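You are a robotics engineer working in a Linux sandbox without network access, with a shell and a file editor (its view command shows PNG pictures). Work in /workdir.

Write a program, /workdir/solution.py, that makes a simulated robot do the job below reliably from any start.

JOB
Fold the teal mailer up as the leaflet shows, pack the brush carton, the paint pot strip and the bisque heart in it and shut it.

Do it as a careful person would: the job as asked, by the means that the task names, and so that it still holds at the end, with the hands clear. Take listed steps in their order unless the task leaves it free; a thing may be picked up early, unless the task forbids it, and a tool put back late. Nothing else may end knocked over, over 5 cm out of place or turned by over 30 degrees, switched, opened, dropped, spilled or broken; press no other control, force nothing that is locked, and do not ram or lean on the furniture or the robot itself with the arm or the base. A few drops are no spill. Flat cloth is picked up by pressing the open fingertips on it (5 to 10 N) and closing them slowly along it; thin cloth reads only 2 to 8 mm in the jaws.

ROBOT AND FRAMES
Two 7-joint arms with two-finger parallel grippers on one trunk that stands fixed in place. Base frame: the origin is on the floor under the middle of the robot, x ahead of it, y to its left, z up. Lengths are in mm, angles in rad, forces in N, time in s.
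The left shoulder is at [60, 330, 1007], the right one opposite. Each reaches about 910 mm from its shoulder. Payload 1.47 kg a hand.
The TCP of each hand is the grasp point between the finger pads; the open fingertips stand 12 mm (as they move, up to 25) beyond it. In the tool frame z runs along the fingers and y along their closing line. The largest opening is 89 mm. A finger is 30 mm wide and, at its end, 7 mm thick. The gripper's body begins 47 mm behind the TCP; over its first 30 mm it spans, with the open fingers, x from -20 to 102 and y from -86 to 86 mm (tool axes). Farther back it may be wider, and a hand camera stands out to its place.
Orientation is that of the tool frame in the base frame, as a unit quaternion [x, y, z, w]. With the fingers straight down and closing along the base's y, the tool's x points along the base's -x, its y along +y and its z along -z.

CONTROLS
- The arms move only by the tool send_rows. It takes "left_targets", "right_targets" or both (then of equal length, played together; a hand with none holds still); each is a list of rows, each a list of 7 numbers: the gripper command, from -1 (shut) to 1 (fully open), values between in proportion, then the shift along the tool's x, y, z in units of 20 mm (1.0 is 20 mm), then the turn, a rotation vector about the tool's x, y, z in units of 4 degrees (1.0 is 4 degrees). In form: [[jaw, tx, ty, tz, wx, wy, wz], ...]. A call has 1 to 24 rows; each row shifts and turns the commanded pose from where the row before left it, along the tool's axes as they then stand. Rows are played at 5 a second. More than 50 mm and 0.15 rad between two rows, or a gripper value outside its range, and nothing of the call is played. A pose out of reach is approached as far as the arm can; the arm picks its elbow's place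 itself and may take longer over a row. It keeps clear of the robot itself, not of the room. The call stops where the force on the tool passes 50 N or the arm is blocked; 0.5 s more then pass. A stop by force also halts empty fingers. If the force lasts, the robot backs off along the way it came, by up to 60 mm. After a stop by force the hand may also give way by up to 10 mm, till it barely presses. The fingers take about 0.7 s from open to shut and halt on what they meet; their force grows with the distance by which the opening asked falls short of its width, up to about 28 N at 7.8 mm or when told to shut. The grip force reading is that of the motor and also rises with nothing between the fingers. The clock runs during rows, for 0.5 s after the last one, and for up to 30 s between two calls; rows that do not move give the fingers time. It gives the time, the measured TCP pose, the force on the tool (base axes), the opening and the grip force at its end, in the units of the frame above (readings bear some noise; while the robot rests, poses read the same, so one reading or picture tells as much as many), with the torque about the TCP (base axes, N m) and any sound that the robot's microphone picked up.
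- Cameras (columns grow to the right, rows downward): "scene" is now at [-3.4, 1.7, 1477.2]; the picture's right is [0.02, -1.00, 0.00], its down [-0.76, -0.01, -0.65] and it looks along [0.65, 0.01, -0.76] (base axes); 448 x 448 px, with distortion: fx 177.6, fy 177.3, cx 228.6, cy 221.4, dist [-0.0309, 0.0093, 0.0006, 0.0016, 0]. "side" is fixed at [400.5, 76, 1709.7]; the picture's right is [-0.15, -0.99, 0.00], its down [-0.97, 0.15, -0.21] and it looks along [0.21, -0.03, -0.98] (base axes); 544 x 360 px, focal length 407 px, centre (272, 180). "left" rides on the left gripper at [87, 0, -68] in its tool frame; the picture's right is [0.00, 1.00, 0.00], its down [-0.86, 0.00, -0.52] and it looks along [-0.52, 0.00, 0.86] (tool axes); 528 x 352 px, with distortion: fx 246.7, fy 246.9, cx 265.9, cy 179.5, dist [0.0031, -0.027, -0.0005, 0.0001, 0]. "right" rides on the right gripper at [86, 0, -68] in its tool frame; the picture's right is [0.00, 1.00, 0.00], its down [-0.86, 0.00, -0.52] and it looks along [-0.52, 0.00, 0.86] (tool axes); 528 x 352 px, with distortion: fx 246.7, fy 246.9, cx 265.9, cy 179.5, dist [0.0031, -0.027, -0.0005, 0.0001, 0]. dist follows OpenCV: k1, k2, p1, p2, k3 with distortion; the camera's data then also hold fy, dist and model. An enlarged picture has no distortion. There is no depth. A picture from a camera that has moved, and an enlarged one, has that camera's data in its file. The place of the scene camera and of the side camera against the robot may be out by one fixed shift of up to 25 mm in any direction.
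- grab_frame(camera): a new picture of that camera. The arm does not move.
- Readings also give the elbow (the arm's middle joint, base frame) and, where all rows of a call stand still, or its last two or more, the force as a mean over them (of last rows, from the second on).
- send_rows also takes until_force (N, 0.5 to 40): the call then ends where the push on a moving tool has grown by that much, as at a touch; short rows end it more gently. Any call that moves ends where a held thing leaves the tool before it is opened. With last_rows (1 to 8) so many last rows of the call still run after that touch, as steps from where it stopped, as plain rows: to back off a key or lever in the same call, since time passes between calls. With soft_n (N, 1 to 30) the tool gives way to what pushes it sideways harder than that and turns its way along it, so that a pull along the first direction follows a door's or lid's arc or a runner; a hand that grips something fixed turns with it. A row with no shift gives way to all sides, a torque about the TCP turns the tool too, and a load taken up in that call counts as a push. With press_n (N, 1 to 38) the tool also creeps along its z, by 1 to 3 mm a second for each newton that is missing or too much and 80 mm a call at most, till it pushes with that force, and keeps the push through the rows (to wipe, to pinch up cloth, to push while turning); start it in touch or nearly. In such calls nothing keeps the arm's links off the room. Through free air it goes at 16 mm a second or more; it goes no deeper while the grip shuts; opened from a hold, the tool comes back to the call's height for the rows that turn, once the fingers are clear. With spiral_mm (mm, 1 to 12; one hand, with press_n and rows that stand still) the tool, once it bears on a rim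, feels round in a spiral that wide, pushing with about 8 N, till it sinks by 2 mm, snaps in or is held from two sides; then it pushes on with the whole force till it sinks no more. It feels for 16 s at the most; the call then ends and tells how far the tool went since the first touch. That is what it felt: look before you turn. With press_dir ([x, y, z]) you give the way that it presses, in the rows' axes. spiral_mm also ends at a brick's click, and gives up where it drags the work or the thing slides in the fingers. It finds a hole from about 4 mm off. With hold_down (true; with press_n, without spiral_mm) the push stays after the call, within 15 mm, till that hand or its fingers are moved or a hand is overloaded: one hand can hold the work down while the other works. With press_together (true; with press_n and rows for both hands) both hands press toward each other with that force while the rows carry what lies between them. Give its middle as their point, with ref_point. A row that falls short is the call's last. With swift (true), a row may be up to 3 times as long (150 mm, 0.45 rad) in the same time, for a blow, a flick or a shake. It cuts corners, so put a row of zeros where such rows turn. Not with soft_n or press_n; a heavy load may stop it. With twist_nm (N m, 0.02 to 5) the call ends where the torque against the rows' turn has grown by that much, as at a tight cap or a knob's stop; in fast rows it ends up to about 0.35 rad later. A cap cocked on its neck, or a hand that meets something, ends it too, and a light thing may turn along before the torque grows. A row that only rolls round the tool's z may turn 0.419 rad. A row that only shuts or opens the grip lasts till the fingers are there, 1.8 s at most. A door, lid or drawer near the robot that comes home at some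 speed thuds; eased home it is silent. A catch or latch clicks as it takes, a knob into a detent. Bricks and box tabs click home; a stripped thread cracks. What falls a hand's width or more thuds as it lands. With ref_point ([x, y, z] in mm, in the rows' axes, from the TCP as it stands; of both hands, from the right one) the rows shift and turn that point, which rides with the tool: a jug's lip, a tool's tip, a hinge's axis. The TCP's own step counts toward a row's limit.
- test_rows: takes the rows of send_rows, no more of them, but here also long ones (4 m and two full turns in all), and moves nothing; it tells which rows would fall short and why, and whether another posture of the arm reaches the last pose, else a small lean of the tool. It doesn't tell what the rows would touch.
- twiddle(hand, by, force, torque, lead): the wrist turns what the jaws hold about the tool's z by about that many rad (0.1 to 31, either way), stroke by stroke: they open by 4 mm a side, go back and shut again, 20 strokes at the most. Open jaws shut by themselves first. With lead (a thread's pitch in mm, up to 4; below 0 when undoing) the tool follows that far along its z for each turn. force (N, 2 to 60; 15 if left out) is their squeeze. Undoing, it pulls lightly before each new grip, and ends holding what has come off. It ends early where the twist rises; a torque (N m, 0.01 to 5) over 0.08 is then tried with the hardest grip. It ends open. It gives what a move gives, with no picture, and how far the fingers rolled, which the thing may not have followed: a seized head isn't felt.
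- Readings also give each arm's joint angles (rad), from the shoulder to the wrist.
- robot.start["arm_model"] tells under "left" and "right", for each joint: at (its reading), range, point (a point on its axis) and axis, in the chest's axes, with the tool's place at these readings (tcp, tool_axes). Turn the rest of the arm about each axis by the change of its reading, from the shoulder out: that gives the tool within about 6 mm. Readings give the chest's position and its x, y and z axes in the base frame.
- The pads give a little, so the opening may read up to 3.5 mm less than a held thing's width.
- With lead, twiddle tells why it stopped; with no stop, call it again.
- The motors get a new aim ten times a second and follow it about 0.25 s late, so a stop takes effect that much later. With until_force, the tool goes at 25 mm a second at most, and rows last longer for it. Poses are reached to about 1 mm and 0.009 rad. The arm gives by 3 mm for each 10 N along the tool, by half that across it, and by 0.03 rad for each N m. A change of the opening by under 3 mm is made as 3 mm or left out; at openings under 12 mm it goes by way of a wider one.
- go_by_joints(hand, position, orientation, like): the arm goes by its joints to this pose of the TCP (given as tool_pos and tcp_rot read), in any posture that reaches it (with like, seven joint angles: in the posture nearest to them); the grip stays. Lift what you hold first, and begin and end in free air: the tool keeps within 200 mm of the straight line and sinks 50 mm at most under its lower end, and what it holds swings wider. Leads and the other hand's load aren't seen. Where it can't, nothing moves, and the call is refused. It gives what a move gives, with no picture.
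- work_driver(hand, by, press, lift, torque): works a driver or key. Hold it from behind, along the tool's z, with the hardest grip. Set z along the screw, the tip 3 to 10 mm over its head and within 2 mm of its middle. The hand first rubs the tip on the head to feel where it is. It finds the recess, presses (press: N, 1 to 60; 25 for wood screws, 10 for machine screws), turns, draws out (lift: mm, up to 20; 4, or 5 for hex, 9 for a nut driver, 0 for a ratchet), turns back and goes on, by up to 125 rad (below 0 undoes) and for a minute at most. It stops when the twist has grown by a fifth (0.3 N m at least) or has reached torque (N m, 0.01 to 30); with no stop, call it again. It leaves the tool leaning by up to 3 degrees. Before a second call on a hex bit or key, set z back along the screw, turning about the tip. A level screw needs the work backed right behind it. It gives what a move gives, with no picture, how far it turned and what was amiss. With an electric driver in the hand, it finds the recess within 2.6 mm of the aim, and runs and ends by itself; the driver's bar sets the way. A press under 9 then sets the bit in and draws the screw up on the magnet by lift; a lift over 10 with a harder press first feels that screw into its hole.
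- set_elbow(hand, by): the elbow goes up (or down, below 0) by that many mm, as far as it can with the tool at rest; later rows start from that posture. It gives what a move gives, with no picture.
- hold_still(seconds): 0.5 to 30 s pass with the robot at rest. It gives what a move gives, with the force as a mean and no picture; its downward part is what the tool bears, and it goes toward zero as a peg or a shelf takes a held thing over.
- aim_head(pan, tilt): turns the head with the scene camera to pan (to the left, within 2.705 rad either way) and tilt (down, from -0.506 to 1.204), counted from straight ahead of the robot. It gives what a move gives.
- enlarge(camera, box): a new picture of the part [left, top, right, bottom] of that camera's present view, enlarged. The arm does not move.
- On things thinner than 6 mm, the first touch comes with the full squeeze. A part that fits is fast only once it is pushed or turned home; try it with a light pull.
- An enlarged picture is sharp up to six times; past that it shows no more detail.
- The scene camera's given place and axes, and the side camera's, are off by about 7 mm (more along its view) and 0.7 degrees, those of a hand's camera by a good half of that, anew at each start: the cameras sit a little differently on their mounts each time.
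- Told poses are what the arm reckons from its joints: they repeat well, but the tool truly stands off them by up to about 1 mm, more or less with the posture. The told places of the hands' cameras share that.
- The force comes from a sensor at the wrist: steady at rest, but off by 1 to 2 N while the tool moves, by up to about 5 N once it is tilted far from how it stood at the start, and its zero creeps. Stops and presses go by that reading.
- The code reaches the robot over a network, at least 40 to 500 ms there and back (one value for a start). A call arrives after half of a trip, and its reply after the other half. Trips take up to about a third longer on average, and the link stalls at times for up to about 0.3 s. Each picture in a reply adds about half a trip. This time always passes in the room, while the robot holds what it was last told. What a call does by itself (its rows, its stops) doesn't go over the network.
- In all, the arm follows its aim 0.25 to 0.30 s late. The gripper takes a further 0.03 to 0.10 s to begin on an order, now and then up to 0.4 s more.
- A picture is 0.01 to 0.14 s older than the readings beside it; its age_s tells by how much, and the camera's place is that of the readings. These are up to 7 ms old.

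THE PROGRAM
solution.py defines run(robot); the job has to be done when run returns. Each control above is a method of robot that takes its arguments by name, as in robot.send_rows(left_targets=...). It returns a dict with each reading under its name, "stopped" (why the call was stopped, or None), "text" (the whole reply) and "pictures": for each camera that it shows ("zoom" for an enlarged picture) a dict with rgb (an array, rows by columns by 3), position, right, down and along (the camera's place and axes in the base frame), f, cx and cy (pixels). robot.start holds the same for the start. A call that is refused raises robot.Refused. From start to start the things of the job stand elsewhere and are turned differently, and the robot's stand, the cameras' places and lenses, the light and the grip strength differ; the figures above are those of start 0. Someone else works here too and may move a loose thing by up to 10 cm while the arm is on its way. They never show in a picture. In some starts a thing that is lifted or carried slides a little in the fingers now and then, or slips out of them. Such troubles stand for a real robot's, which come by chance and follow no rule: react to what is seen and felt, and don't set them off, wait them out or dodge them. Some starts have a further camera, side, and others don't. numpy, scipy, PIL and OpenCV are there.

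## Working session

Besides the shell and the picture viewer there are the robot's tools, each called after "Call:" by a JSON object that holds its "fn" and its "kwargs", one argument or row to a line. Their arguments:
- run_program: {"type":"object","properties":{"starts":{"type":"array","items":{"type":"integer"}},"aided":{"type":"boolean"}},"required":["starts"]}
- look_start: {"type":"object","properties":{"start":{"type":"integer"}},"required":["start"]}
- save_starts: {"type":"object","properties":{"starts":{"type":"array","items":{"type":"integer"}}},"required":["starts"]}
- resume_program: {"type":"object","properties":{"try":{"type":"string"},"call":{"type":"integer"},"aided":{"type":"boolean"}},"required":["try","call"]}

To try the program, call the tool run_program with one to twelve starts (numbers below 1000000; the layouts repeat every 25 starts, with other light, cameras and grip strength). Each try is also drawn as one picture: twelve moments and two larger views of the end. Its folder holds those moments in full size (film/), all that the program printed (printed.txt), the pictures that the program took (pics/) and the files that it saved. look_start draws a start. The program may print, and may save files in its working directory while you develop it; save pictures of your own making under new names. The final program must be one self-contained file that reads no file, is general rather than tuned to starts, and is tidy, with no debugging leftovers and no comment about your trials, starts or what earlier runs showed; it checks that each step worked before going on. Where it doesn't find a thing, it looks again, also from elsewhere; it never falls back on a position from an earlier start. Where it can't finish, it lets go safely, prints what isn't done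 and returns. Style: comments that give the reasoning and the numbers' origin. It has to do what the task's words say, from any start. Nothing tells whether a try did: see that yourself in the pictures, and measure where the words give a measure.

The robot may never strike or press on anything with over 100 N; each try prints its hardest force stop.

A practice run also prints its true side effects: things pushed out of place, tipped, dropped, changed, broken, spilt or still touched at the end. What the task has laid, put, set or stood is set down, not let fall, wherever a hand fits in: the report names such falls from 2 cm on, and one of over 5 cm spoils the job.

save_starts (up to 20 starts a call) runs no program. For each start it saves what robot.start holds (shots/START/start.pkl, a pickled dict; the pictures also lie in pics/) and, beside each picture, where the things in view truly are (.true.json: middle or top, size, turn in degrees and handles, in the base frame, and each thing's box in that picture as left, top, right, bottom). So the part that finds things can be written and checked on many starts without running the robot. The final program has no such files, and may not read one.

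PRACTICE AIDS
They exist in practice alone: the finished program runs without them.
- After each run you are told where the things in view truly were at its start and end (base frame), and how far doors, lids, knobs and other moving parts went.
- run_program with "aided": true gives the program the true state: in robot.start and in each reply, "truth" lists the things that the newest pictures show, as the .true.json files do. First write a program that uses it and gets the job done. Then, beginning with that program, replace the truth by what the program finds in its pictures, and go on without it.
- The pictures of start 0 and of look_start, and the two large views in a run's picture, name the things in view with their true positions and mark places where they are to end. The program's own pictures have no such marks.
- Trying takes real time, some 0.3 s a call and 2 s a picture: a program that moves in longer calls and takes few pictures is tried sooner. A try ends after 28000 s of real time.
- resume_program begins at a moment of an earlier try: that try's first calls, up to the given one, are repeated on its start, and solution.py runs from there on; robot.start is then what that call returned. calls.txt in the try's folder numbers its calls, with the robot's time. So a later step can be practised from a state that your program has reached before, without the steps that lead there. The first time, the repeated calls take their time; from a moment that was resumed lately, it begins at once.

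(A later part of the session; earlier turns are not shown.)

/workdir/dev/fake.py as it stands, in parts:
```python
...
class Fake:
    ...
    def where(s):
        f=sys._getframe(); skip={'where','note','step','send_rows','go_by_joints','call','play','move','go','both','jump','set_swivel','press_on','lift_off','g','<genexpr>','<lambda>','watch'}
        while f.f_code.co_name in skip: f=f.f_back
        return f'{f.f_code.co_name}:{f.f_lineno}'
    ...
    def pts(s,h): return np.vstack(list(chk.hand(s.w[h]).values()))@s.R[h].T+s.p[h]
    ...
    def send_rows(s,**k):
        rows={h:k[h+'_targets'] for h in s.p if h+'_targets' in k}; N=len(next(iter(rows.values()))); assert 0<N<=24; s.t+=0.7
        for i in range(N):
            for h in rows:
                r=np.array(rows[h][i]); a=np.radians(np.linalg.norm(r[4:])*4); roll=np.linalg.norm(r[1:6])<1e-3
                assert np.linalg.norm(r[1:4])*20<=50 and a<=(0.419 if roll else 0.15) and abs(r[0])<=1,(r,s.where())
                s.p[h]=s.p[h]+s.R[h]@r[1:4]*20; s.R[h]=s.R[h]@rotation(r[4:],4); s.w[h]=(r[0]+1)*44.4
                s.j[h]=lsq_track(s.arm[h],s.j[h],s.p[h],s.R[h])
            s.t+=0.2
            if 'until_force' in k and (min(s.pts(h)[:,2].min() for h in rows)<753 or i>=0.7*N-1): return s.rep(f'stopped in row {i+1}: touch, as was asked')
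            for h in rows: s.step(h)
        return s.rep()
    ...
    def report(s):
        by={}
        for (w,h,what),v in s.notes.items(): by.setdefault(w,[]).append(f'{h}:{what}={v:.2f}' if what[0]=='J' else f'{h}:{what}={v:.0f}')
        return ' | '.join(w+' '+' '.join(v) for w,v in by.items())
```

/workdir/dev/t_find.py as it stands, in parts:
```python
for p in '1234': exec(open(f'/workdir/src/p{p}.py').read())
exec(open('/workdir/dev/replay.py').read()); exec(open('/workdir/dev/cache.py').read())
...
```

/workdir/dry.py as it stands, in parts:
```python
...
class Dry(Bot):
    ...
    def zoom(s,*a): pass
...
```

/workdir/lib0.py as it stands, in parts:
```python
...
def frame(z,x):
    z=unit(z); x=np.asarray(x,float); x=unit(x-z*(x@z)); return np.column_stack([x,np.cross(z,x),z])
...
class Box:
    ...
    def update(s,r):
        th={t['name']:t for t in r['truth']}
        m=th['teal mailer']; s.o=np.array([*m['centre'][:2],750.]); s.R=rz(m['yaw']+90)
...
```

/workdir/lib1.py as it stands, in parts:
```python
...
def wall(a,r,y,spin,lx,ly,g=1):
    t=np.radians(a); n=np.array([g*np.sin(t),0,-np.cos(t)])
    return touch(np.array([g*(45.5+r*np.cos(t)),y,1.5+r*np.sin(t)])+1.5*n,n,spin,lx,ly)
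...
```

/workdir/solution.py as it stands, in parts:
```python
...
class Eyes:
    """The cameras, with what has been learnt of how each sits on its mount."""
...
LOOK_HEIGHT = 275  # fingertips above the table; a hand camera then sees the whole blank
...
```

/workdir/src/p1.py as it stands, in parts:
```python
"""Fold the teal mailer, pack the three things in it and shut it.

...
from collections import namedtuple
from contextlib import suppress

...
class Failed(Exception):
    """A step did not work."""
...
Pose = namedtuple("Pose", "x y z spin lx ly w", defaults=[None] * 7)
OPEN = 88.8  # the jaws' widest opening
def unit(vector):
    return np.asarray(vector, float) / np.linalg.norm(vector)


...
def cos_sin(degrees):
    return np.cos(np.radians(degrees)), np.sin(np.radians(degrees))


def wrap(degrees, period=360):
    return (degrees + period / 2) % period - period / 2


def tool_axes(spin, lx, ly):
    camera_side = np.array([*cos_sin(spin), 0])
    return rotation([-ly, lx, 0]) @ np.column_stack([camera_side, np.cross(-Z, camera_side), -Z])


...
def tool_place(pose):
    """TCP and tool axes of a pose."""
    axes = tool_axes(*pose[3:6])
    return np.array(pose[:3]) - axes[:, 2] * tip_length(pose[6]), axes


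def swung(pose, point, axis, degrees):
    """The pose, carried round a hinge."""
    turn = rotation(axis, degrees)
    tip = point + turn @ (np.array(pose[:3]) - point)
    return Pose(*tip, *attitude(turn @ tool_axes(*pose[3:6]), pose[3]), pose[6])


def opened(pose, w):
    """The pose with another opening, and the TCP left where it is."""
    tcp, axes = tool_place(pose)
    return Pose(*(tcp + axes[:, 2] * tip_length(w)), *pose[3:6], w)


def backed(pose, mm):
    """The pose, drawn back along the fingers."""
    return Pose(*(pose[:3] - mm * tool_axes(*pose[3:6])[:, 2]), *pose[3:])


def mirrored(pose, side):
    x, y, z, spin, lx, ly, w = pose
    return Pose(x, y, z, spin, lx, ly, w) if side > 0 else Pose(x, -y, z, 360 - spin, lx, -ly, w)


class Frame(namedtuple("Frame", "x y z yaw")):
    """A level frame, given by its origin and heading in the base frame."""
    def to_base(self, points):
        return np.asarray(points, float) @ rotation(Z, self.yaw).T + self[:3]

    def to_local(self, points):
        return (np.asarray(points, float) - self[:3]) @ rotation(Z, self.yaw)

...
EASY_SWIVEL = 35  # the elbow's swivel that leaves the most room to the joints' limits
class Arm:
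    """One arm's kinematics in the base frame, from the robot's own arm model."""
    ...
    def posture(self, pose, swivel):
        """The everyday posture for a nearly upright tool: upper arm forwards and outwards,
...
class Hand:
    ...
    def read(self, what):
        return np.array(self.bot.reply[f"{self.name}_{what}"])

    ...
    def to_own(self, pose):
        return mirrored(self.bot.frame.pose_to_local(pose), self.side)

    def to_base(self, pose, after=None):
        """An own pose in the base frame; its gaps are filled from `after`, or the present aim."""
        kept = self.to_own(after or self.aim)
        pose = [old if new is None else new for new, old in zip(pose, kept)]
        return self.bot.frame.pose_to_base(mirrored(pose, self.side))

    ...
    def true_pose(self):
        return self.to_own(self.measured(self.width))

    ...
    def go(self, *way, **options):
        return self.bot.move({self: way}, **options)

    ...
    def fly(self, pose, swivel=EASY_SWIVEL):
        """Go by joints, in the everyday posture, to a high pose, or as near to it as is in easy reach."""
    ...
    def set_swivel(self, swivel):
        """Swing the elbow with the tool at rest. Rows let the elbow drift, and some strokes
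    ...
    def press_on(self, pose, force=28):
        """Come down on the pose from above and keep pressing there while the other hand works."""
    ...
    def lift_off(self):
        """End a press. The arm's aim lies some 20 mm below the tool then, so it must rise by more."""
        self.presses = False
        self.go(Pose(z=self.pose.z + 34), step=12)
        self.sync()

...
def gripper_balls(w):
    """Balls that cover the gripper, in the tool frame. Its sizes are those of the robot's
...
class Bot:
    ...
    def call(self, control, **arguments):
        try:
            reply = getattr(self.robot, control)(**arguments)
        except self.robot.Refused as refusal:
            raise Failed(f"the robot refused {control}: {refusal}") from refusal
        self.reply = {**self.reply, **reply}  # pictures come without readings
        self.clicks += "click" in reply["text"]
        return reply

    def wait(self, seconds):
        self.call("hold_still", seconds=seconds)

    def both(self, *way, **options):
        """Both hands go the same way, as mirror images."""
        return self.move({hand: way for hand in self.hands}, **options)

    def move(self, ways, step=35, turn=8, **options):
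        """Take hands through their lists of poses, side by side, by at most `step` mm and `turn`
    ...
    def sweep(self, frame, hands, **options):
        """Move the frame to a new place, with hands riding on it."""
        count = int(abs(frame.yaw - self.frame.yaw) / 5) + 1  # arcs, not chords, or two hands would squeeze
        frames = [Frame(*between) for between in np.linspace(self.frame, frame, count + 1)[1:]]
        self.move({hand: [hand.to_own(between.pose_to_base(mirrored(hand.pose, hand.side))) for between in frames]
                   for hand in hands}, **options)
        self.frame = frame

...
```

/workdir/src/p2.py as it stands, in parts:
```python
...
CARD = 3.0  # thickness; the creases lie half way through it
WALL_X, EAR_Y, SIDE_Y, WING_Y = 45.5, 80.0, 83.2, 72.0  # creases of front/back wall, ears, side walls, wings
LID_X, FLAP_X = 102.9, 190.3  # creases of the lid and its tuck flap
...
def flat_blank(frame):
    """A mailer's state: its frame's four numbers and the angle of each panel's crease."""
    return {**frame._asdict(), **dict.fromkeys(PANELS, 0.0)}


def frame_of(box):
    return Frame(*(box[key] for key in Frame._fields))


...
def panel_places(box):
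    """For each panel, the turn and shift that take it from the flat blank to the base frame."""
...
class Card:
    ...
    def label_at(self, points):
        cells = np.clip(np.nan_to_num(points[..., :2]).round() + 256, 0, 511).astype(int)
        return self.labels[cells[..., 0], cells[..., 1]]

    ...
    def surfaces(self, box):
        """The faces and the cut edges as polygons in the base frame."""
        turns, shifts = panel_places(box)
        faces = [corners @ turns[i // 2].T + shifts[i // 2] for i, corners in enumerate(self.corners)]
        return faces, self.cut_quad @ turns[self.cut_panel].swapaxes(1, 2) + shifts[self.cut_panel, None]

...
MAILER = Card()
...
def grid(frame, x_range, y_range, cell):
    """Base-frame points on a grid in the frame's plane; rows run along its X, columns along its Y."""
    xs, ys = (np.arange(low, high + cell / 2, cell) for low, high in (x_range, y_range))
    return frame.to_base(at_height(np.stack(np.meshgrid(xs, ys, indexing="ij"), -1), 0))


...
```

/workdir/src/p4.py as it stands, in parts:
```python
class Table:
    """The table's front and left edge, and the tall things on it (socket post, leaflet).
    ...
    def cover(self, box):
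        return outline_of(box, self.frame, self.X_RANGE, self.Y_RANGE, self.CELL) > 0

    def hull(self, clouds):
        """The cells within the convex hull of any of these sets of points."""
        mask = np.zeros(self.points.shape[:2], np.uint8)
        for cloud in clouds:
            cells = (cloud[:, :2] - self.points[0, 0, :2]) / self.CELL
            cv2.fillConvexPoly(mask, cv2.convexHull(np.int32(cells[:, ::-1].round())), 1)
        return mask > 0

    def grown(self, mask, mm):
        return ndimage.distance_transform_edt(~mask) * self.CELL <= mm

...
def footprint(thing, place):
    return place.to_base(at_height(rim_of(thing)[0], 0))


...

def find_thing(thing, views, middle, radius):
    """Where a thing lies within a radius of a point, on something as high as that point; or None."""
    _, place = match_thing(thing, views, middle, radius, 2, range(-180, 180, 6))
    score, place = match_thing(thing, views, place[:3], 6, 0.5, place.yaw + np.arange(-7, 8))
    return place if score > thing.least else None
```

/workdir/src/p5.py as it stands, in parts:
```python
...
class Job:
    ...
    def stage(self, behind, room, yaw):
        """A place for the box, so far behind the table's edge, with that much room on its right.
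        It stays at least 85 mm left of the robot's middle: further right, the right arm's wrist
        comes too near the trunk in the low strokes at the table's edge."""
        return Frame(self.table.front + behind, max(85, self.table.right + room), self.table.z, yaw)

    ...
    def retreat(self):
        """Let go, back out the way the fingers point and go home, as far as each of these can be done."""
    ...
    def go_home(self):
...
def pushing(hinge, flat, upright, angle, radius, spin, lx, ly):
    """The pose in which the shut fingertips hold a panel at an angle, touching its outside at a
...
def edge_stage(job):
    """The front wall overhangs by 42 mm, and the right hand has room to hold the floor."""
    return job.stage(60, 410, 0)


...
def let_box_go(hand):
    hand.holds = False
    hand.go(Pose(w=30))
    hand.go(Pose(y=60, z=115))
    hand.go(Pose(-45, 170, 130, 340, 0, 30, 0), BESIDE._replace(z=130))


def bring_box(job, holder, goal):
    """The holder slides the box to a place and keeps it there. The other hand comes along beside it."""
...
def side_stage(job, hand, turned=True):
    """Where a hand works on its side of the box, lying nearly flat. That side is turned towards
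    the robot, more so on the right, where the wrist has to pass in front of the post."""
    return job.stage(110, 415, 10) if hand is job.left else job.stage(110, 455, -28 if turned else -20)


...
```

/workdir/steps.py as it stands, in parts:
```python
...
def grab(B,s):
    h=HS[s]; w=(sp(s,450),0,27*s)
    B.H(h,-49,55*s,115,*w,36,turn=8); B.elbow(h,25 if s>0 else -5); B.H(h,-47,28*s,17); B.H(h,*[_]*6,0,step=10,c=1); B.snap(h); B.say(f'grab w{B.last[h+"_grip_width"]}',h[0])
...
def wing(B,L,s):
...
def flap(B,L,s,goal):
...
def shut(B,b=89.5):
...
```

```bash
cd /workdir && sed -i 's/self.clicks += "click" in reply\["text"\]/self.clicks += bool(re.search("heard.*click", reply["text"]))/' src/p1.py
cat > src/p6.py <<'E'


# ------------------------------------------------------- picking things up, packing

# turn: the bearing of the camera's side in the thing's frame. lean: towards the camera's side.
# A hand only leans about its closing line, and keeps that lean, so the thing stays level.
Grip = namedtuple("Grip", "turn lean")
# A hand's way with a thing: the poses it goes through, and where the thing lies at the end.
Plan = namedtuple("Plan", "hand grip way goal")

CARRY = 26  # a carried thing's underside: just over the other things, so that a slip does no harm
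OVER_WALL = 73  # likewise, 13 mm over the box's walls
# The box is only wide enough for jaws that close along Y, so the long things go in by their ends.
# Leaning 12 degrees to the front keeps the gripper off the lid. The carton and the strip lie side
# by side with room for a finger's edge between them, the heart on both. (X, Z) of their undersides:
SLOTS = {CARTON: (-14, CARD), STRIP: (22, CARD), HEART: (4, CARD + THING_HEIGHT)}
PACK_LEAN = 12


def span(thing, grip):
    return thing.length if grip.turn % 180 else thing.width


def holding(hand, thing, place, grip, spin=None):
    """The hand's own pose for a thing that lies at a place. The pads' lower corner stays 4 mm up."""
    height = 4 + 15 * abs(cos_sin(grip.lean)[1])
    x, y, z, own_spin = hand.to_own(Pose(place.x, place.y, place.z + height, place.yaw + grip.turn, 0, 0, 0))[:4]
    spin = 150 + (own_spin - 150) % 360 if spin is None else spin
    return Pose(x, y, z, spin, *(grip.lean * np.array(cos_sin(spin))), span(thing, grip))


class Planner:
    """Finds hand, grip and way for moving one thing, clear of everything else that is known."""

    def __init__(self, job, thing):
        self.job, self.thing = job, thing
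        job.bot.frame = job.table.frame
        turns, shifts = panel_places(job.box)
        flat = grid(Frame(0, 0, CARD / 2, 0), (-104, 240), (-204, 204), 8).reshape(-1, 3)
        panels = MAILER.label_at(flat)
        card = (turns[panels] @ flat[..., None])[panels >= 0, :, 0] + shifts[panels[panels >= 0]]
        others = [footprint(other, place) + 10 * Z for other, place in job.places.items() if other is not thing]
        self.obstacles = cKDTree(np.vstack([job.table.obstacles, card[card[:, 2] > job.table.z + 10], *others]))

    def room(self, hand, pose):
        tcp, axes = tool_place(hand.to_base(pose))
        balls = gripper_balls(pose.w)
        return (self.obstacles.query(balls[:, :3] @ axes.T + tcp)[0] - balls[:, 3]).min()

    def reaches(self, hand, pose):
        joints = hand.arm.posture(hand.to_base(pose), EASY_SWIVEL)
        return joints is not None and joints[Arm.ELBOW] > 0.6

    def can_hold(self, hand, pose, margin):
        wide = opened(pose, min(OPEN, pose.w + 20))
        return self.room(hand, wide) > margin and self.reaches(hand, backed(wide, 50)) and self.reaches(hand, pose)

    def route(self, hand, grip, start, end, margin):
        """Poses on a straight or bowed line between two poses that keeps over the table, or None."""
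        shares = np.linspace(0, 1, 9)
        aside = np.cross(Z, unit(np.subtract(end[:3], start[:3]) + 1e-6))
        for bow in (0, 40, -40, 80, -80):
            points = np.linspace(start[:3], end[:3], 9) + np.outer(bow * np.sin(np.pi * shares), aside)
            spins = np.linspace(start.spin, end.spin, 9)
            way = [Pose(*point, spin, *(grip.lean * np.array(cos_sin(spin))), start.w)
                   for point, spin in zip(points, spins)]
            under = np.array([hand.to_base(pose)[:3] for pose in way])
            if (self.job.table.at(self.job.table.free, under).all()
                    and all(self.room(hand, pose) > margin for pose in way)
                    and all(self.reaches(hand, pose) for pose in way[2::2])):
                return way
        return None

    def holds(self, place, grips, margin):
        """The hands and grips that can take the thing from a place, the nearer hand first."""
        for hand in sorted(self.job.hands, key=lambda hand: np.linalg.norm(hand.arm.shoulder - place[:3])):
            for grip in grips:
                pose = holding(hand, self.thing, place, grip)
                if self.can_hold(hand, pose, margin):
                    yield hand, grip, pose

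    def into_box(self, place, margin):
        """The thing is carried low to the box's side, and only there lifted over the wall."""
        box, (x, z) = frame_of(self.job.box), SLOTS[self.thing]
        side = np.sign(box.to_local(place[:3])[1])
        turns = (90, 270, 0, 180) if self.thing is HEART else (90, 270)
        for hand, grip, start in self.holds(place, [Grip(turn, PACK_LEAN) for turn in turns], margin):
            goal = Frame(*box.to_base([x, 0, z]), box.yaw + 180 - grip.turn)
            gate = goal._replace(**dict(zip("xyz", box.to_base([-25, 160 * side, 0]))))
            end, gate = (holding(hand, self.thing, frame, grip) for frame in (goal, gate))
            top = self.job.table.frame.to_local(box[:3])[2] + OVER_WALL - z
            rest = [raised(gate, OVER_WALL), raised(end, top), end]
            if all(self.reaches(hand, pose) for pose in (*rest, raised(end, 110))):
                way = self.route(hand, grip, raised(start, CARRY), raised(gate, CARRY), margin)
                if way:
                    return Plan(hand, grip, way + rest, goal)
        return None

    def onto_table(self, place, spots, margin, suits=lambda goal: True):
        """To the first of some spots that can be got to, in a turn that suits."""
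        leans = (0, -12, 12, -24, 24)
        holds = list(self.holds(place, [Grip(turn, lean) for turn in (0, 180, 90, 270) for lean in leans], margin))
        for spot in spots:
            for hand, grip, start in holds[:12]:
                for spin in sorted((190, 270, 360, 450), key=lambda spin: abs(spin - start.spin)):
                    goal = Frame(*spot, mirrored(Pose(0, 0, 0, spin, 0, 0, 0), hand.side).spin - grip.turn)
                    end = holding(hand, self.thing, goal, grip)
                    if self.can_hold(hand, end, margin) and suits(goal):
                        way = self.route(hand, grip, raised(start, CARRY), raised(end, CARRY), margin)
                        if way:
                            return Plan(hand, grip, way + [end], goal)
        return None

    def spots(self, shunned, near, count):
        """Places for the thing outside a zone, with the whole of it on free table, nearest first."""
        table = self.job.table
        others = table.hull([footprint(other, place) for other, place in self.job.places.items()
                             if other is not self.thing])
        barred = table.grown(shunned | ~table.free, self.thing.length / 2 + 8) | table.grown(others, 75)
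        spots = table.points[::6, ::6][~barred[::6, ::6]]
        stretch = np.min([np.linalg.norm((spots - hand.arm.shoulder)[:, :2], axis=1) for hand in self.job.hands], 0)
        cost = np.linalg.norm(spots - near, axis=1) + 3 * np.maximum(stretch - 680, 0)
        return spots[np.argsort(cost)][:count]


def raised(pose, mm):
    return pose._replace(z=pose.z + mm)


# Clearances to plan with. The gripper's balls and the obstacles both err on the large side by
# 10 mm or more, so the second is still clear.
MARGINS = (4, -12)


def search(job, thing):
    """Look for a thing all over the table, from several places."""
    table = job.table
    job.places.pop(thing, None)
    middle = np.array([np.mean(Table.X_RANGE), job.box["y"], table.z])
    for x, y, spin in ((0, 210, 450), (60, 230, 190), (0, 200, 290)):
        job.bot.frame = Frame(table.front + 80, table.left - 330, table.z, 0)
        for hand in sorted(job.hands, key=lambda hand: hand.pose.y):
            hand.fly(Pose(x, y, LOOK_HEIGHT, spin, 0, 0, OPEN))
        views = [job.eyes.zoom(middle, 430), job.eyes.grab("left"), job.eyes.grab("right")]
        place = find_thing(thing, views, middle, 480)
        if place and table.at(table.free, np.array(place[:3])):
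            job.places[thing] = place
            return
    raise Failed(f"the {thing.name} is nowhere to be seen")


def withdraw(hand):
    """Up from a thing and back towards the shoulder, to where a move by joints can begin."""
    hand.go(raised(hand.pose, 60))
    aim = hand.to_base(Pose(z=HOME.z))
    away = aim[:2] - hand.arm.shoulder[:2]
    x, y = aim[:2] - unit(away) * max(0, np.linalg.norm(away) - 620)
    hand.go(hand.to_own(aim._replace(x=x, y=y)))


def pick(job, thing, plan):
    """Take the thing as planned. It may have been moved meanwhile, so the last look is from 5 cm."""
    hand, place = plan.hand, job.places[thing]
    pose = holding(hand, thing, place, plan.grip)
    wide = min(OPEN, pose.w + 20)
    hand.fly(raised(opened(pose, wide), HOME.z))
    hand.go(Pose(), backed(opened(pose, wide), 50))
    seen = find_thing(thing, [job.eyes.grab(hand.name)], np.array(place[:3]), 110)
    turn = seen and wrap(seen.yaw - place.yaw, 180)
    if not seen or np.linalg.norm(np.subtract(seen[:3], place[:3])) > 15 or abs(turn) > 12:
        withdraw(hand)
        if seen:
            job.places[thing] = seen
        else:
            job.places.pop(thing)
        return False
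    job.places[thing] = place = seen._replace(yaw=place.yaw + turn)
    pose = opened(holding(hand, thing, place, plan.grip, pose.spin + hand.side * turn), wide)
    # The carton's ends leave only 2 mm a side, so a finger may land on one: then try a little aside.
    for aside in (0, 2.5, -2.5):
        down = Pose(*(pose[:3] + aside * tool_axes(*pose[3:6])[:, 1]), *pose[3:])
        hand.go(backed(down, 20))
        if not hand.go(down, step=5, until_force=4):
            break
        hand.go(backed(hand.pose, 12))
    else:
        raise Failed(f"the fingers don't get round the {thing.name}")
    hand.go(opened(hand.pose, span(thing, plan.grip) - 9), step=OPEN)  # 8 mm short gives the full squeeze
    if abs(hand.width - span(thing, plan.grip) + 1) > 5:
        raise Failed(f"the {thing.name} is not in the jaws; they read {hand.width:.1f} mm")
    hand.holds = True
    return True


def set_down(hand, width):
    """Lower what the hand holds till it stands, and open the jaws."""
    hand.go(raised(hand.pose, -25), step=2.5, until_force=4)
    hand.holds = False
    hand.go(opened(hand.pose, min(OPEN, width + 9)), step=OPEN)


def carry(job, thing, plan):
    """Carry out a plan. Tells whether the thing was found at its goal afterwards."""
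    hand = plan.hand
    job.bot.frame = job.table.frame
    if not pick(job, thing, plan):
        return False
    *way, end = (opened(pose, hand.aim.w) for pose in plan.way)
    del job.places[thing]
    hand.go(raised(hand.pose, CARRY), step=12)
    hand.go(*way[1:9], step=25)
    for pose in way[9:]:
        hand.go(pose, step=20)
    hand.go(raised(end, 9), step=15)
    set_down(hand, span(thing, plan.grip))
    hand.go(raised(end, 50)._replace(w=None), step=15)
    return True


def work_zone(job):
    """The part of the table that the blank and the low fingers will sweep."""
    start, goal = frame_of(job.box), edge_stage(job)
    boxes = [flat_blank(Frame(*frame)) for frame in np.linspace(start._replace(yaw=wrap(start.yaw)), goal, 12)]
    boxes += [{**flat_blank(side_stage(job, hand)), "back": 60} for hand in job.hands]
    zone = job.table.hull([np.vstack(MAILER.surfaces(box)[0]) for box in boxes[11:]])
    zone |= np.any([job.table.cover(box) for box in boxes], axis=0)
    return job.table.grown(zone, 22)


def in_the_way(job):
    zone = work_zone(job)
    return [thing for thing in THINGS
            if thing not in job.places or job.table.at(zone, footprint(thing, job.places[thing])).any()]


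def clear_the_way(job):
    """Set aside those of the three things that lie where the mailer will be worked on."""
    for thing in in_the_way(job):
        if thing not in job.places:
            search(job, thing)
        if thing in in_the_way(job):
            planner, place = Planner(job, thing), job.places[thing]
            spots = planner.spots(work_zone(job), place[:3], 25)
            plan = next(filter(None, (planner.onto_table(place, spots, margin) for margin in MARGINS)), None)
            if not plan:
                raise Failed(f"there is no way to set the {thing.name} aside")
            if carry(job, thing, plan):
                check_on_table(job, thing, plan)


def check_on_table(job, thing, plan):
    seen = find_thing(thing, [job.eyes.grab(plan.hand.name)], np.array(plan.goal[:3]), 60)
    if seen:
        job.places[thing] = seen
    withdraw(plan.hand)
    job.go_home()


def check_in_box(job, thing, plan):
    """From here the hand's camera sees the floor over the front wall."""
    hand, box = plan.hand, frame_of(job.box)
    job.bot.frame = box
    hand.go(Pose(z=80), Pose(20, 0, 115))
    seen = find_thing(thing, [job.eyes.grab(hand.name)], np.array(plan.goal[:3]), 40)
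    if seen:
        job.packed[thing] = seen
    hand.go(Pose(-25, 170, 150), raised(Pose(-25, 200, 0), HOME.z))
    job.go_home()


def lid_stage(job):
    """Far enough back for the right hand to stand steeply beside the box, clear of its own trunk."""
    return job.stage(max(555 - job.table.front, 110), 460, -8)


def pack(job, thing):
    """Put a thing in its slot. If no hand can take it there from where it lies, it is first laid
    beside the box, turned so that one can."""
    if job.right.holds or job.left.holds:
        bring_box(job, job.right, lid_stage(job))
        let_box_go(job.right)
        for hand in job.hands:
            hand.go(Pose(z=HOME.z))
        job.go_home()
    for _ in range(4):
        if thing not in job.places:
            search(job, thing)
            job.go_home()
        job.look()
        planner, place = Planner(job, thing), job.places[thing]
        plan = next(filter(None, (planner.into_box(place, margin) for margin in MARGINS)), None)
        if plan:
            if carry(job, thing, plan):
                return check_in_box(job, thing, plan)
            continue
        box = frame_of(job.box)
        side = np.sign(box.to_local(place[:3])[1])
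        spots = planner.spots(job.table.grown(job.table.cover(job.box), 30), box.to_base([-25, 180 * side, 0]), 25)
        plan = next(filter(None, (planner.onto_table(place, spots, margin, lambda goal: planner.into_box(goal, margin))
                                  for margin in MARGINS)), None)
        if not plan:
            raise Failed(f"there is no way to get the {thing.name} to the box")
        if carry(job, thing, plan):
            check_on_table(job, thing, plan)
E
cat > src/p7.py <<'E'


# ---------------------------------------------------------------------- the lid

WALL_HEIGHT, LID_LENGTH = LID_X - WALL_X, FLAP_X - LID_X
WING_Z = 37  # from the lid's crease; a wing is long here, and a hand that lies flat clears the side wall


def lid_crease(box):
    c, s = cos_sin(box["back"])
    return np.array([WALL_X + WALL_HEIGHT * c, 0, CARD / 2 + WALL_HEIGHT * s])


def on_lid(box, *pose):
    """A pose that is given from the crease of an upright lid, for the lid as it stands."""
    pose = swung(Pose(*pose), 0 * X, Y, 90 - box["back"] - box["lid"])
    return Pose(*(pose[:3] + lid_crease(box)), *pose[3:])


def clamp_lid(box, hand):
    """Grip the lid from the side, through the flat wing."""
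    hand.go(on_lid(box, -5, 175, WING_Z + 90, 270, 0, 50, 60), on_lid(box, -5, 140, WING_Z + 25, *FLAT, 60))
    hand.go(on_lid(box, -2, 50, WING_Z, *FLAT, 60))
    hand.go(on_lid(box, 0, 50, WING_Z, *FLAT, 0), step=12)
    if not 1 < hand.width < 8:
        raise Failed(f"the lid is not in the jaws; they read {hand.width:.1f} mm")


def unclamp_lid(box, hand, w):
    hand.go(Pose(w=w))
    hand.go(on_lid(box, 0, 140, WING_Z + 25, *FLAT, w), step=20)


def pinch_wing(box, hand):
    """One finger takes the wing round; the other goes behind the lid, and they pinch the two together."""
    def outside(angle, radius):
        return on_lid(box, *pushing(np.array([0, WING_Y, WING_Z]), Y, -X, angle, radius, *FLAT))

    def jaws(inner, outer, y):
        return on_lid(box, (inner + outer) / 2, y, WING_Z, *FLAT, outer - inner)

    hand.go(on_lid(box, 30, 145, WING_Z + 12, *FLAT, 0), on_lid(box, 30, 101, WING_Z + 8, *FLAT, 0))
    hand.go(on_lid(box, 0, 101, WING_Z + 8, *FLAT, 0), outside(45, 24), step=8)
    hand.go(outside(70, 25), outside(88, 26), step=8)
    hand.go(jaws(-26, 8, 80), step=8)
    hand.go(jaws(-23, 6, 64), step=6)
    hand.go(jaws(-14, 5, 52), step=6)
    hand.go(jaws(-1.5, -1.5, 50), step=20)
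    hand.bot.wait(0.5)


def crease_flap(box, hand):
    """The tuck flap is only folded to 110: it should still spring against the front wall, to hold the lid."""
    tilt = box["back"] + box["lid"] - 90
    attitude = (450, tilt - 5, 15)
    way = [on_lid(box, *pushing(np.array([0, 10, LID_LENGTH]), Z, -X, angle, radius, *attitude))
           for angle, radius in ((45, 26), (70, 30), (90, 32), (110, 32))]
    hand.go(on_lid(box, 0, 170, LID_LENGTH + 70, 330, tilt, 30, 0), on_lid(box, 42, 10, LID_LENGTH + 90, *attitude, 0),
            on_lid(box, 42, 10, LID_LENGTH + 30, *attitude, 0))
    hand.go(on_lid(box, 5, 10, LID_LENGTH + 30, *attitude, 0), way[0], step=8)
    hand.go(*way[1:], step=8)
    hand.bot.wait(0.5)
    hand.go(*way[-2::-1], step=15)
    hand.go(on_lid(box, -10, 10, LID_LENGTH + 80, *attitude, 0))
    hand.go(on_lid(box, -40, 170, LID_LENGTH + 90, 450, tilt, 20, 0))


def fold_lid_flaps(job):
    """Wings and tuck flap. One hand always holds the lid, so that its own crease stays straight."""
    left, right = job.hands
    job.look()
    box = job.box
    clamp_lid(box, left)
    right.go(on_lid(box, 10, 190, WING_Z + 80, 270, 0, 50, 0))
    right.set_swivel(35)
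    pinch_wing(box, right)
    unclamp_lid(box, left, 50)
    pinch_wing(box, left)
    unclamp_lid(box, left, 60)
    crease_flap(box, left)
    # Only the finger on the wing moves at first; the other would drag the box.
    right.go(on_lid(box, -27, 50, WING_Z, *FLAT, 58), step=20)
    right.go(on_lid(box, -24, 135, WING_Z + 30, *FLAT, 58), step=20)
    right.go(Pose(-10, 200, 170, w=0))
    job.look({"left wing": 92, "right wing": 100, "flap": 52})


def shut_lid(job):
    """The right hand holds the box down by a side wall. The left one pushes the lid over with its
    outer finger, while its inner finger curls the tuck flap in behind the front wall."""
    left, right = job.hands
    left.set_swivel(55)
    job.bot.move({left: [Pose(-60, 150, 200, 450, 0, 10, 0), Pose(-80, 25, 120, 450, -5, 5)],
                  right: [Pose(0, 150, 130, 450, 0, 20, 0), Pose(0, 105, 100, 450, 0, 13)]})
    right.press_on(Pose(0, 93.5, 66), 25)
    # The flap needs the box's place to 2 mm along X, and the press may have shifted it: feel the front wall.
    left.go(Pose(-76, 25, 48), Pose(-70, 25, 35, 450, -8, 0))
    if not left.go(Pose(x=-52), step=1.5, until_force=2):
        raise Failed("the front wall is not where it was seen")
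    shift = left.true_pose.x + 13.5 + WALL_X + CARD / 2  # the finger's back is 13.5 from the fingertips' middle
    job.bot.frame = Frame(*job.bot.frame.to_base(shift * X), job.bot.frame.yaw)
    crease = lid_crease(job.box)[::2]  # from here on points are (X, Z)

    def along(slope):
        c, s = cos_sin(slope)
        return np.array([-c, s])

    def on_top(slope, radius):
        return crease + radius * along(slope) + CARD / 2 * along(slope + 90)

    def on_flap(slope, angle, radius):
        return crease + LID_LENGTH * along(slope) + radius * along(slope - angle) + CARD / 2 * along(slope - angle + 90)

    def jaws(outer, inner):
        (x, z), (dx, dz) = (outer + inner) / 2, outer - inner
        return Pose(x, 0, z, 450, np.degrees(np.arctan2(-dz, dx)), 0, np.hypot(dx, dz))

    def outer_only(outer, lean, w):
        return jaws(outer, outer + w * along(lean))

    slowly = dict(step=5, turn=4)
    left.go(Pose(x=-75), Pose(-60, 5, 225), Pose(crease[0] - 30, 0, 220, 450, 0, 0, 85))
    left.go(outer_only(on_top(95, 70) + (9, 0), 0, 85))
    left.go(*(outer_only(on_top(slope, 70), lean, 85) for slope, lean in ((90, 2), (72, 14), (55, 27))), **slowly)
    # The flap's tip has to pass the front wall's top on its inside, so it is curled to 120 meanwhile.
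    for slope, angle, on_flap_at, on_lid_at in ((55, 45, 35, 70), (55, 70, 35, 70), (53, 92, 35, 68), (49, 110, 35, 64),
                                                (43, 121, 35, 60), (32, 123, 34, 52), (23, 114, 23, 46)):
        left.go(jaws(on_top(slope, on_lid_at), on_flap(slope, angle, on_flap_at)), **slowly)
    left.go(outer_only(on_top(22, 46), 0, 62), **slowly)
    left.go(outer_only(on_top(14, 56), 10, 62), outer_only(on_top(5, 70), 14, 62), **slowly)
    left.go(outer_only(on_top(-3, 70), 14, 62), **slowly)
    job.bot.wait(DWELL)
    left.go(Pose(z=120), step=8)
    right.lift_off()
    job.bot.move({left: [Pose(0, 170, 150, 380, 0, 20, 0), raised(BESIDE, 40)],
                  right: [Pose(0, 170, 130, 380, 0, 20, 0), raised(BESIDE, 40)]})
    job.bot.wait(DWELL)  # a lid that doesn't hold has crept up by then
    job.look({"lid": 90, "flap": 88})


# ---------------------------------------------------------------- the whole job

def steps(job):
    """(what is to be done, the action, whether it is done, how many attempts it gets)"""
    def at_least(**angles):
        return lambda: all(job.box[name.replace("_", " ")] >= angle for name, angle in angles.items())

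    yield "find the mailer and the things", job.survey, lambda: job.table is not None, 2
    yield "make room for the work", partial(clear_the_way, job), lambda: not in_the_way(job), 6
    yield "lift the back wall", partial(lift_back_wall, job), at_least(back=45), 3
    yield "fold the back wall up", partial(set_back_wall, job), at_least(back=78), 3
    yield "lift the front wall", partial(lift_front_wall, job), at_least(front=35), 3
    yield "fold the front wall up", partial(set_front_wall, job), at_least(front=72), 3
    for hand in job.hands:
        for end, action in (("front", fold_front_ear), ("back", fold_back_ear)):
            ear = f"{hand.name} {end} ear"
            yield f"fold the {ear} in", partial(action, job, hand), at_least(**{ear: 80}), 3
    for hand in job.hands[::-1]:
        yield (f"roll the {hand.name} wall over", partial(fold_side_wall, job, hand),
               partial(job.latched.get, hand.name), 3)
    for thing in THINGS:
        yield f"pack the {thing.name}", partial(pack, job, thing), partial(job.packed.get, thing), 5
    yield "fold the lid's flaps", partial(fold_lid_flaps, job), at_least(left_wing=80, right_wing=80, flap=35), 3
    yield "shut the lid", partial(shut_lid, job), at_least(lid=84), 4


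def attempt(job, action):
    """Run an action; if it fails on the way, get clear and see how things stand."""
    try:
        action()
    except Failed as failure:
        print(f"  starting over, as {failure}")
        job.retreat()
        if job.table:
            job.look(job.box)


def run(robot):
    job = Job(robot)
    to_do = list(steps(job))
    with suppress(Failed):
        while to_do:
            what, action, done, attempts = to_do[0]
            print(what)
            for _ in range(attempts):
                if not done():
                    attempt(job, action)
            if not done():
                break
            del to_do[0]
    if to_do:
        with suppress(Failed):
            job.retreat()
        print("Not done:", "; ".join(what for what, *_ in to_do))
    else:
        print("The mailer is folded, packed and shut.")
E
sed -i 's/^from contextlib import suppress/from contextlib import suppress\nfrom functools import partial/' src/p1.py
sed -i 's/            job.look(job.box)/            job.look()/' src/p7.py
cat > dev/t_fake.py <<'E'
"""dev: whole program on the kinematic stand-in, with perfect perception"""
import sys,time,traceback
for p in '1234567': exec(compile(open(f'/workdir/src/p{p}.py').read(),f'p{p}','exec'))
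exec(open('/workdir/dev/fake.py').read())
def fake_table(F,box):
    t=Table.__new__(Table); t.z=750; t.frame=Frame(0,0,750,0); t.points=grid(t.frame,t.X_RANGE,t.Y_RANGE,t.CELL); xs,ys=t.points[:,0,0],t.points[0,:,1]
    t.front,t.left,t.right=F.edge,F.yc+320,F.yc-374; e,yc=F.edge,F.yc
    t.taken=t.hull([np.array([(e+5,yc-374),(e+150,yc-374),(e+170,yc-600),(e+5,yc-600)]),np.array([(e+405,yc-250),(e+405,yc+130),(1000,yc+150),(1000,yc-270)])])
    t.free=(xs[:,None]>t.front+4)&(ys<t.left-4)&~t.taken
    o=t.points[t.taken&t.grown(~t.taken,4)]; t.obstacles=np.vstack([o+z*Z for z in range(0,201,20)]); return t
def play(n):
    F=Fake(n); log=[]; G=globals(); st={'w':None}
    def survey(job):
        m=F.T['teal mailer']; job.box=flat_blank(Frame(*m['centre'][:2],750,wrap(m['yaw']+90))); job.table=fake_table(F,job.box); F.job=job
        job.places={th:Frame(*F.T[th.name]['centre'][:2],750,F.T[th.name]['yaw']) for th in THINGS if th.name in F.T}
        job.bot.frame=Frame(*frame_of(job.box).to_base([60,0,0]),0)
        for sp in (190,450):
            for h in job.hands: h.fly(Pose(-60,190,LOOK_HEIGHT,sp,0,0,OPEN))
    def look(job,expected=()): job.box.update(expected); job.bot.frame=frame_of(job.box)
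    Job.survey=survey; Job.look=look; Eyes.grab=lambda s,c:None
    def ft(thing,views,middle,radius): return F.job.places.get(thing) or st['goal']
    G['find_thing']=ft
    def carry2(job,thing,plan,orig=G.setdefault('carry0',carry)):
        st['goal']=plan.goal; st['w']=span(thing,plan.grip); st['h']=plan.hand.name; p=job.places[thing]
        log.append(f"{thing.name.split()[-1]}:{plan.hand.name[0]}{plan.grip.turn}/{plan.grip.lean}"+('>box' if len(plan.way)>10 else f'>({plan.goal.x-F.edge:.0f},{plan.goal.y-F.yc:.0f})'))
        r=orig(job,thing,plan); st['w']=None; return r
    G['carry']=carry2
    F.grip=lambda h,w: max(w,st['w']) if st['w'] and h==st['h'] else max(w,3)
    G['print']=lambda *a:(log.append(' '.join(map(str,a))) if a[0][0] in ' N' else None)
    t=time.time()
    try: run(F)
    except Exception: traceback.print_exc()
    del G['print']; print(n,f'E{F.edge} yc{F.yc} t={F.t:.0f} cpu={time.time()-t:.0f}',*log,'\n     ',F.report())
for n in map(int,sys.argv[1:]): play(n)
E
python3 - <<'E'
s=open('/workdir/dev/fake.py').read()
s=s.replace("'press_on','lift_off'","'press_on','lift_off','sweep','fly','touch_down'")
s=s.replace("if 'until_force' in k and (min(s.pts(h)[:,2].min() for h in rows)<753 or i>=0.7*N-1):","low=min(s.pts(h)[:,2].min() for h in rows); fn=s.where().split(':')[0]\n            if 'until_force' in k and fn!='pick' and (low<750.5 or (i>=0.7*N-1 and fn[:4]!='drag' and fn!='set_down') or (fn=='set_down' and i>=3)):")
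open('/workdir/dev/fake.py','w').write(s)
E
python3 dev/t_fake.py 12 0
```

```text
Traceback (most recent call last):
  File "/workdir/dev/t_fake.py", line 34, in <module>
    for n in map(int,sys.argv[1:]): play(n)
                                    ~~~~^^^
  File "/workdir/dev/t_fake.py", line 20, in play
    Job.survey=survey; Job.look=look; Eyes.grab=lambda s,c:None
                                      ^^^^
NameError: name 'Eyes' is not defined. Did you mean: 'bytes'?
```

```bash
cd /workdir; ls; ls src dev; wc -l src/*.py solution.py; grep -n "class Eyes" -A45 solution.py
```

```text
__pycache__
all.sh
body.py
chk.py
dev
dry.py
lib0.py
lib1.py
mk.sh
model.py
mont.py
pics
pr.sh
runs
scan.py
shots
solution.py
src
start0
steps.py
steps_047.py
t1.py
t2.py
t3.py
t4.py
t5.py
t6.py
v
vis.py
dev:
cache.py
fake.py
rec.py
replay.py
run_survey.py
t_fake.py
t_find.py
t_heart.py
t_items.py
t_jump.py
t_lv.py
t_map.py
t_start.py
t_tab.py
t_weak.py

src:
p1.py
p2.py
p3.py
p4.py
p5.py
p6.py
p7.py
   405 src/p1.py
   320 src/p2.py
    55 src/p3.py
   156 src/p4.py
   415 src/p5.py
   304 src/p6.py
   196 src/p7.py
   783 solution.py
  2634 total
658:class Eyes:
659-    """The cameras, with what has been learnt of how each sits on its mount."""
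660-
661-    def __init__(self, bot):
662-        self.bot = bot
663-        self.mounts = {camera: np.zeros(6) for camera in ("scene", "left", "right")}
664-        self.overview = None  # the scene camera's whole picture, since the head last moved
665-
666-    def view(self, camera, picture):
667-        return View(picture, self.mounts[camera], np.vstack([hand.balls() for hand in self.bot.hands]))
668-
669-    def grab(self, camera):
670-        return self.view(camera, self.bot.call("grab_frame", camera=camera)["pictures"][camera])
671-
672-    def aim_head(self, point):
673-        x, y, z = point - np.array(self.bot.robot.start["pictures"]["scene"]["position"])
674-        self.bot.call("aim_head", pan=float(np.arctan2(y, x)), tilt=float(np.arctan2(-z, np.hypot(x, y))))
675-        self.overview = self.grab("scene")
676-
677-    def zoom(self, point, radius):
678-        """The scene camera's enlarged picture of what lies within the radius of a point."""
679-        middle = self.overview.project(point)
680-        half = radius * self.overview.focal / ((point - self.overview.eye) @ self.overview.axes[:, 2])
681-        box = np.clip([middle - half, middle + half], 0, self.overview.size).ravel()
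682-        return self.view("scene", self.bot.call("enlarge", camera="scene", box=box.astype(int).tolist())["pictures"]["zoom"])
683-
684-
685-# ------------------------------------------------------------------- the survey
686-
687-USUAL_TABLE = 750  # only a first guess at the table's height; it is measured by touch
688-LOOK_HEIGHT = 275  # fingertips above the table; a hand camera then sees the whole blank
689-LOOK_SWIVEL = 35
690-# Spreads of the camera mounts (mm, degrees), from the robot's description.
691-HAND_MOUNT, HEAD_MOUNT = (4, 0.4), (15, 0.7)
692-
693-
694-def reachable(hand, pose):
695-    """The pose in the base frame, drawn towards the shoulder till it is in reach, and a posture for it."""
696-    aim = hand.to_base(pose)
697-    for _ in range(30):
698-        joints = hand.arm.posture(aim, LOOK_SWIVEL)
699-        if joints is not None and joints[Arm.ELBOW] > 1.0:  # the elbow stays well bent
700-            return joints, aim
701-        x, y = aim[:2] + 15 * unit(hand.arm.shoulder[:2] - aim[:2])
702-        aim = aim._replace(x=x, y=y)
703-    raise Failed(f"the {hand.name} hand cannot reach a place to look from")
```

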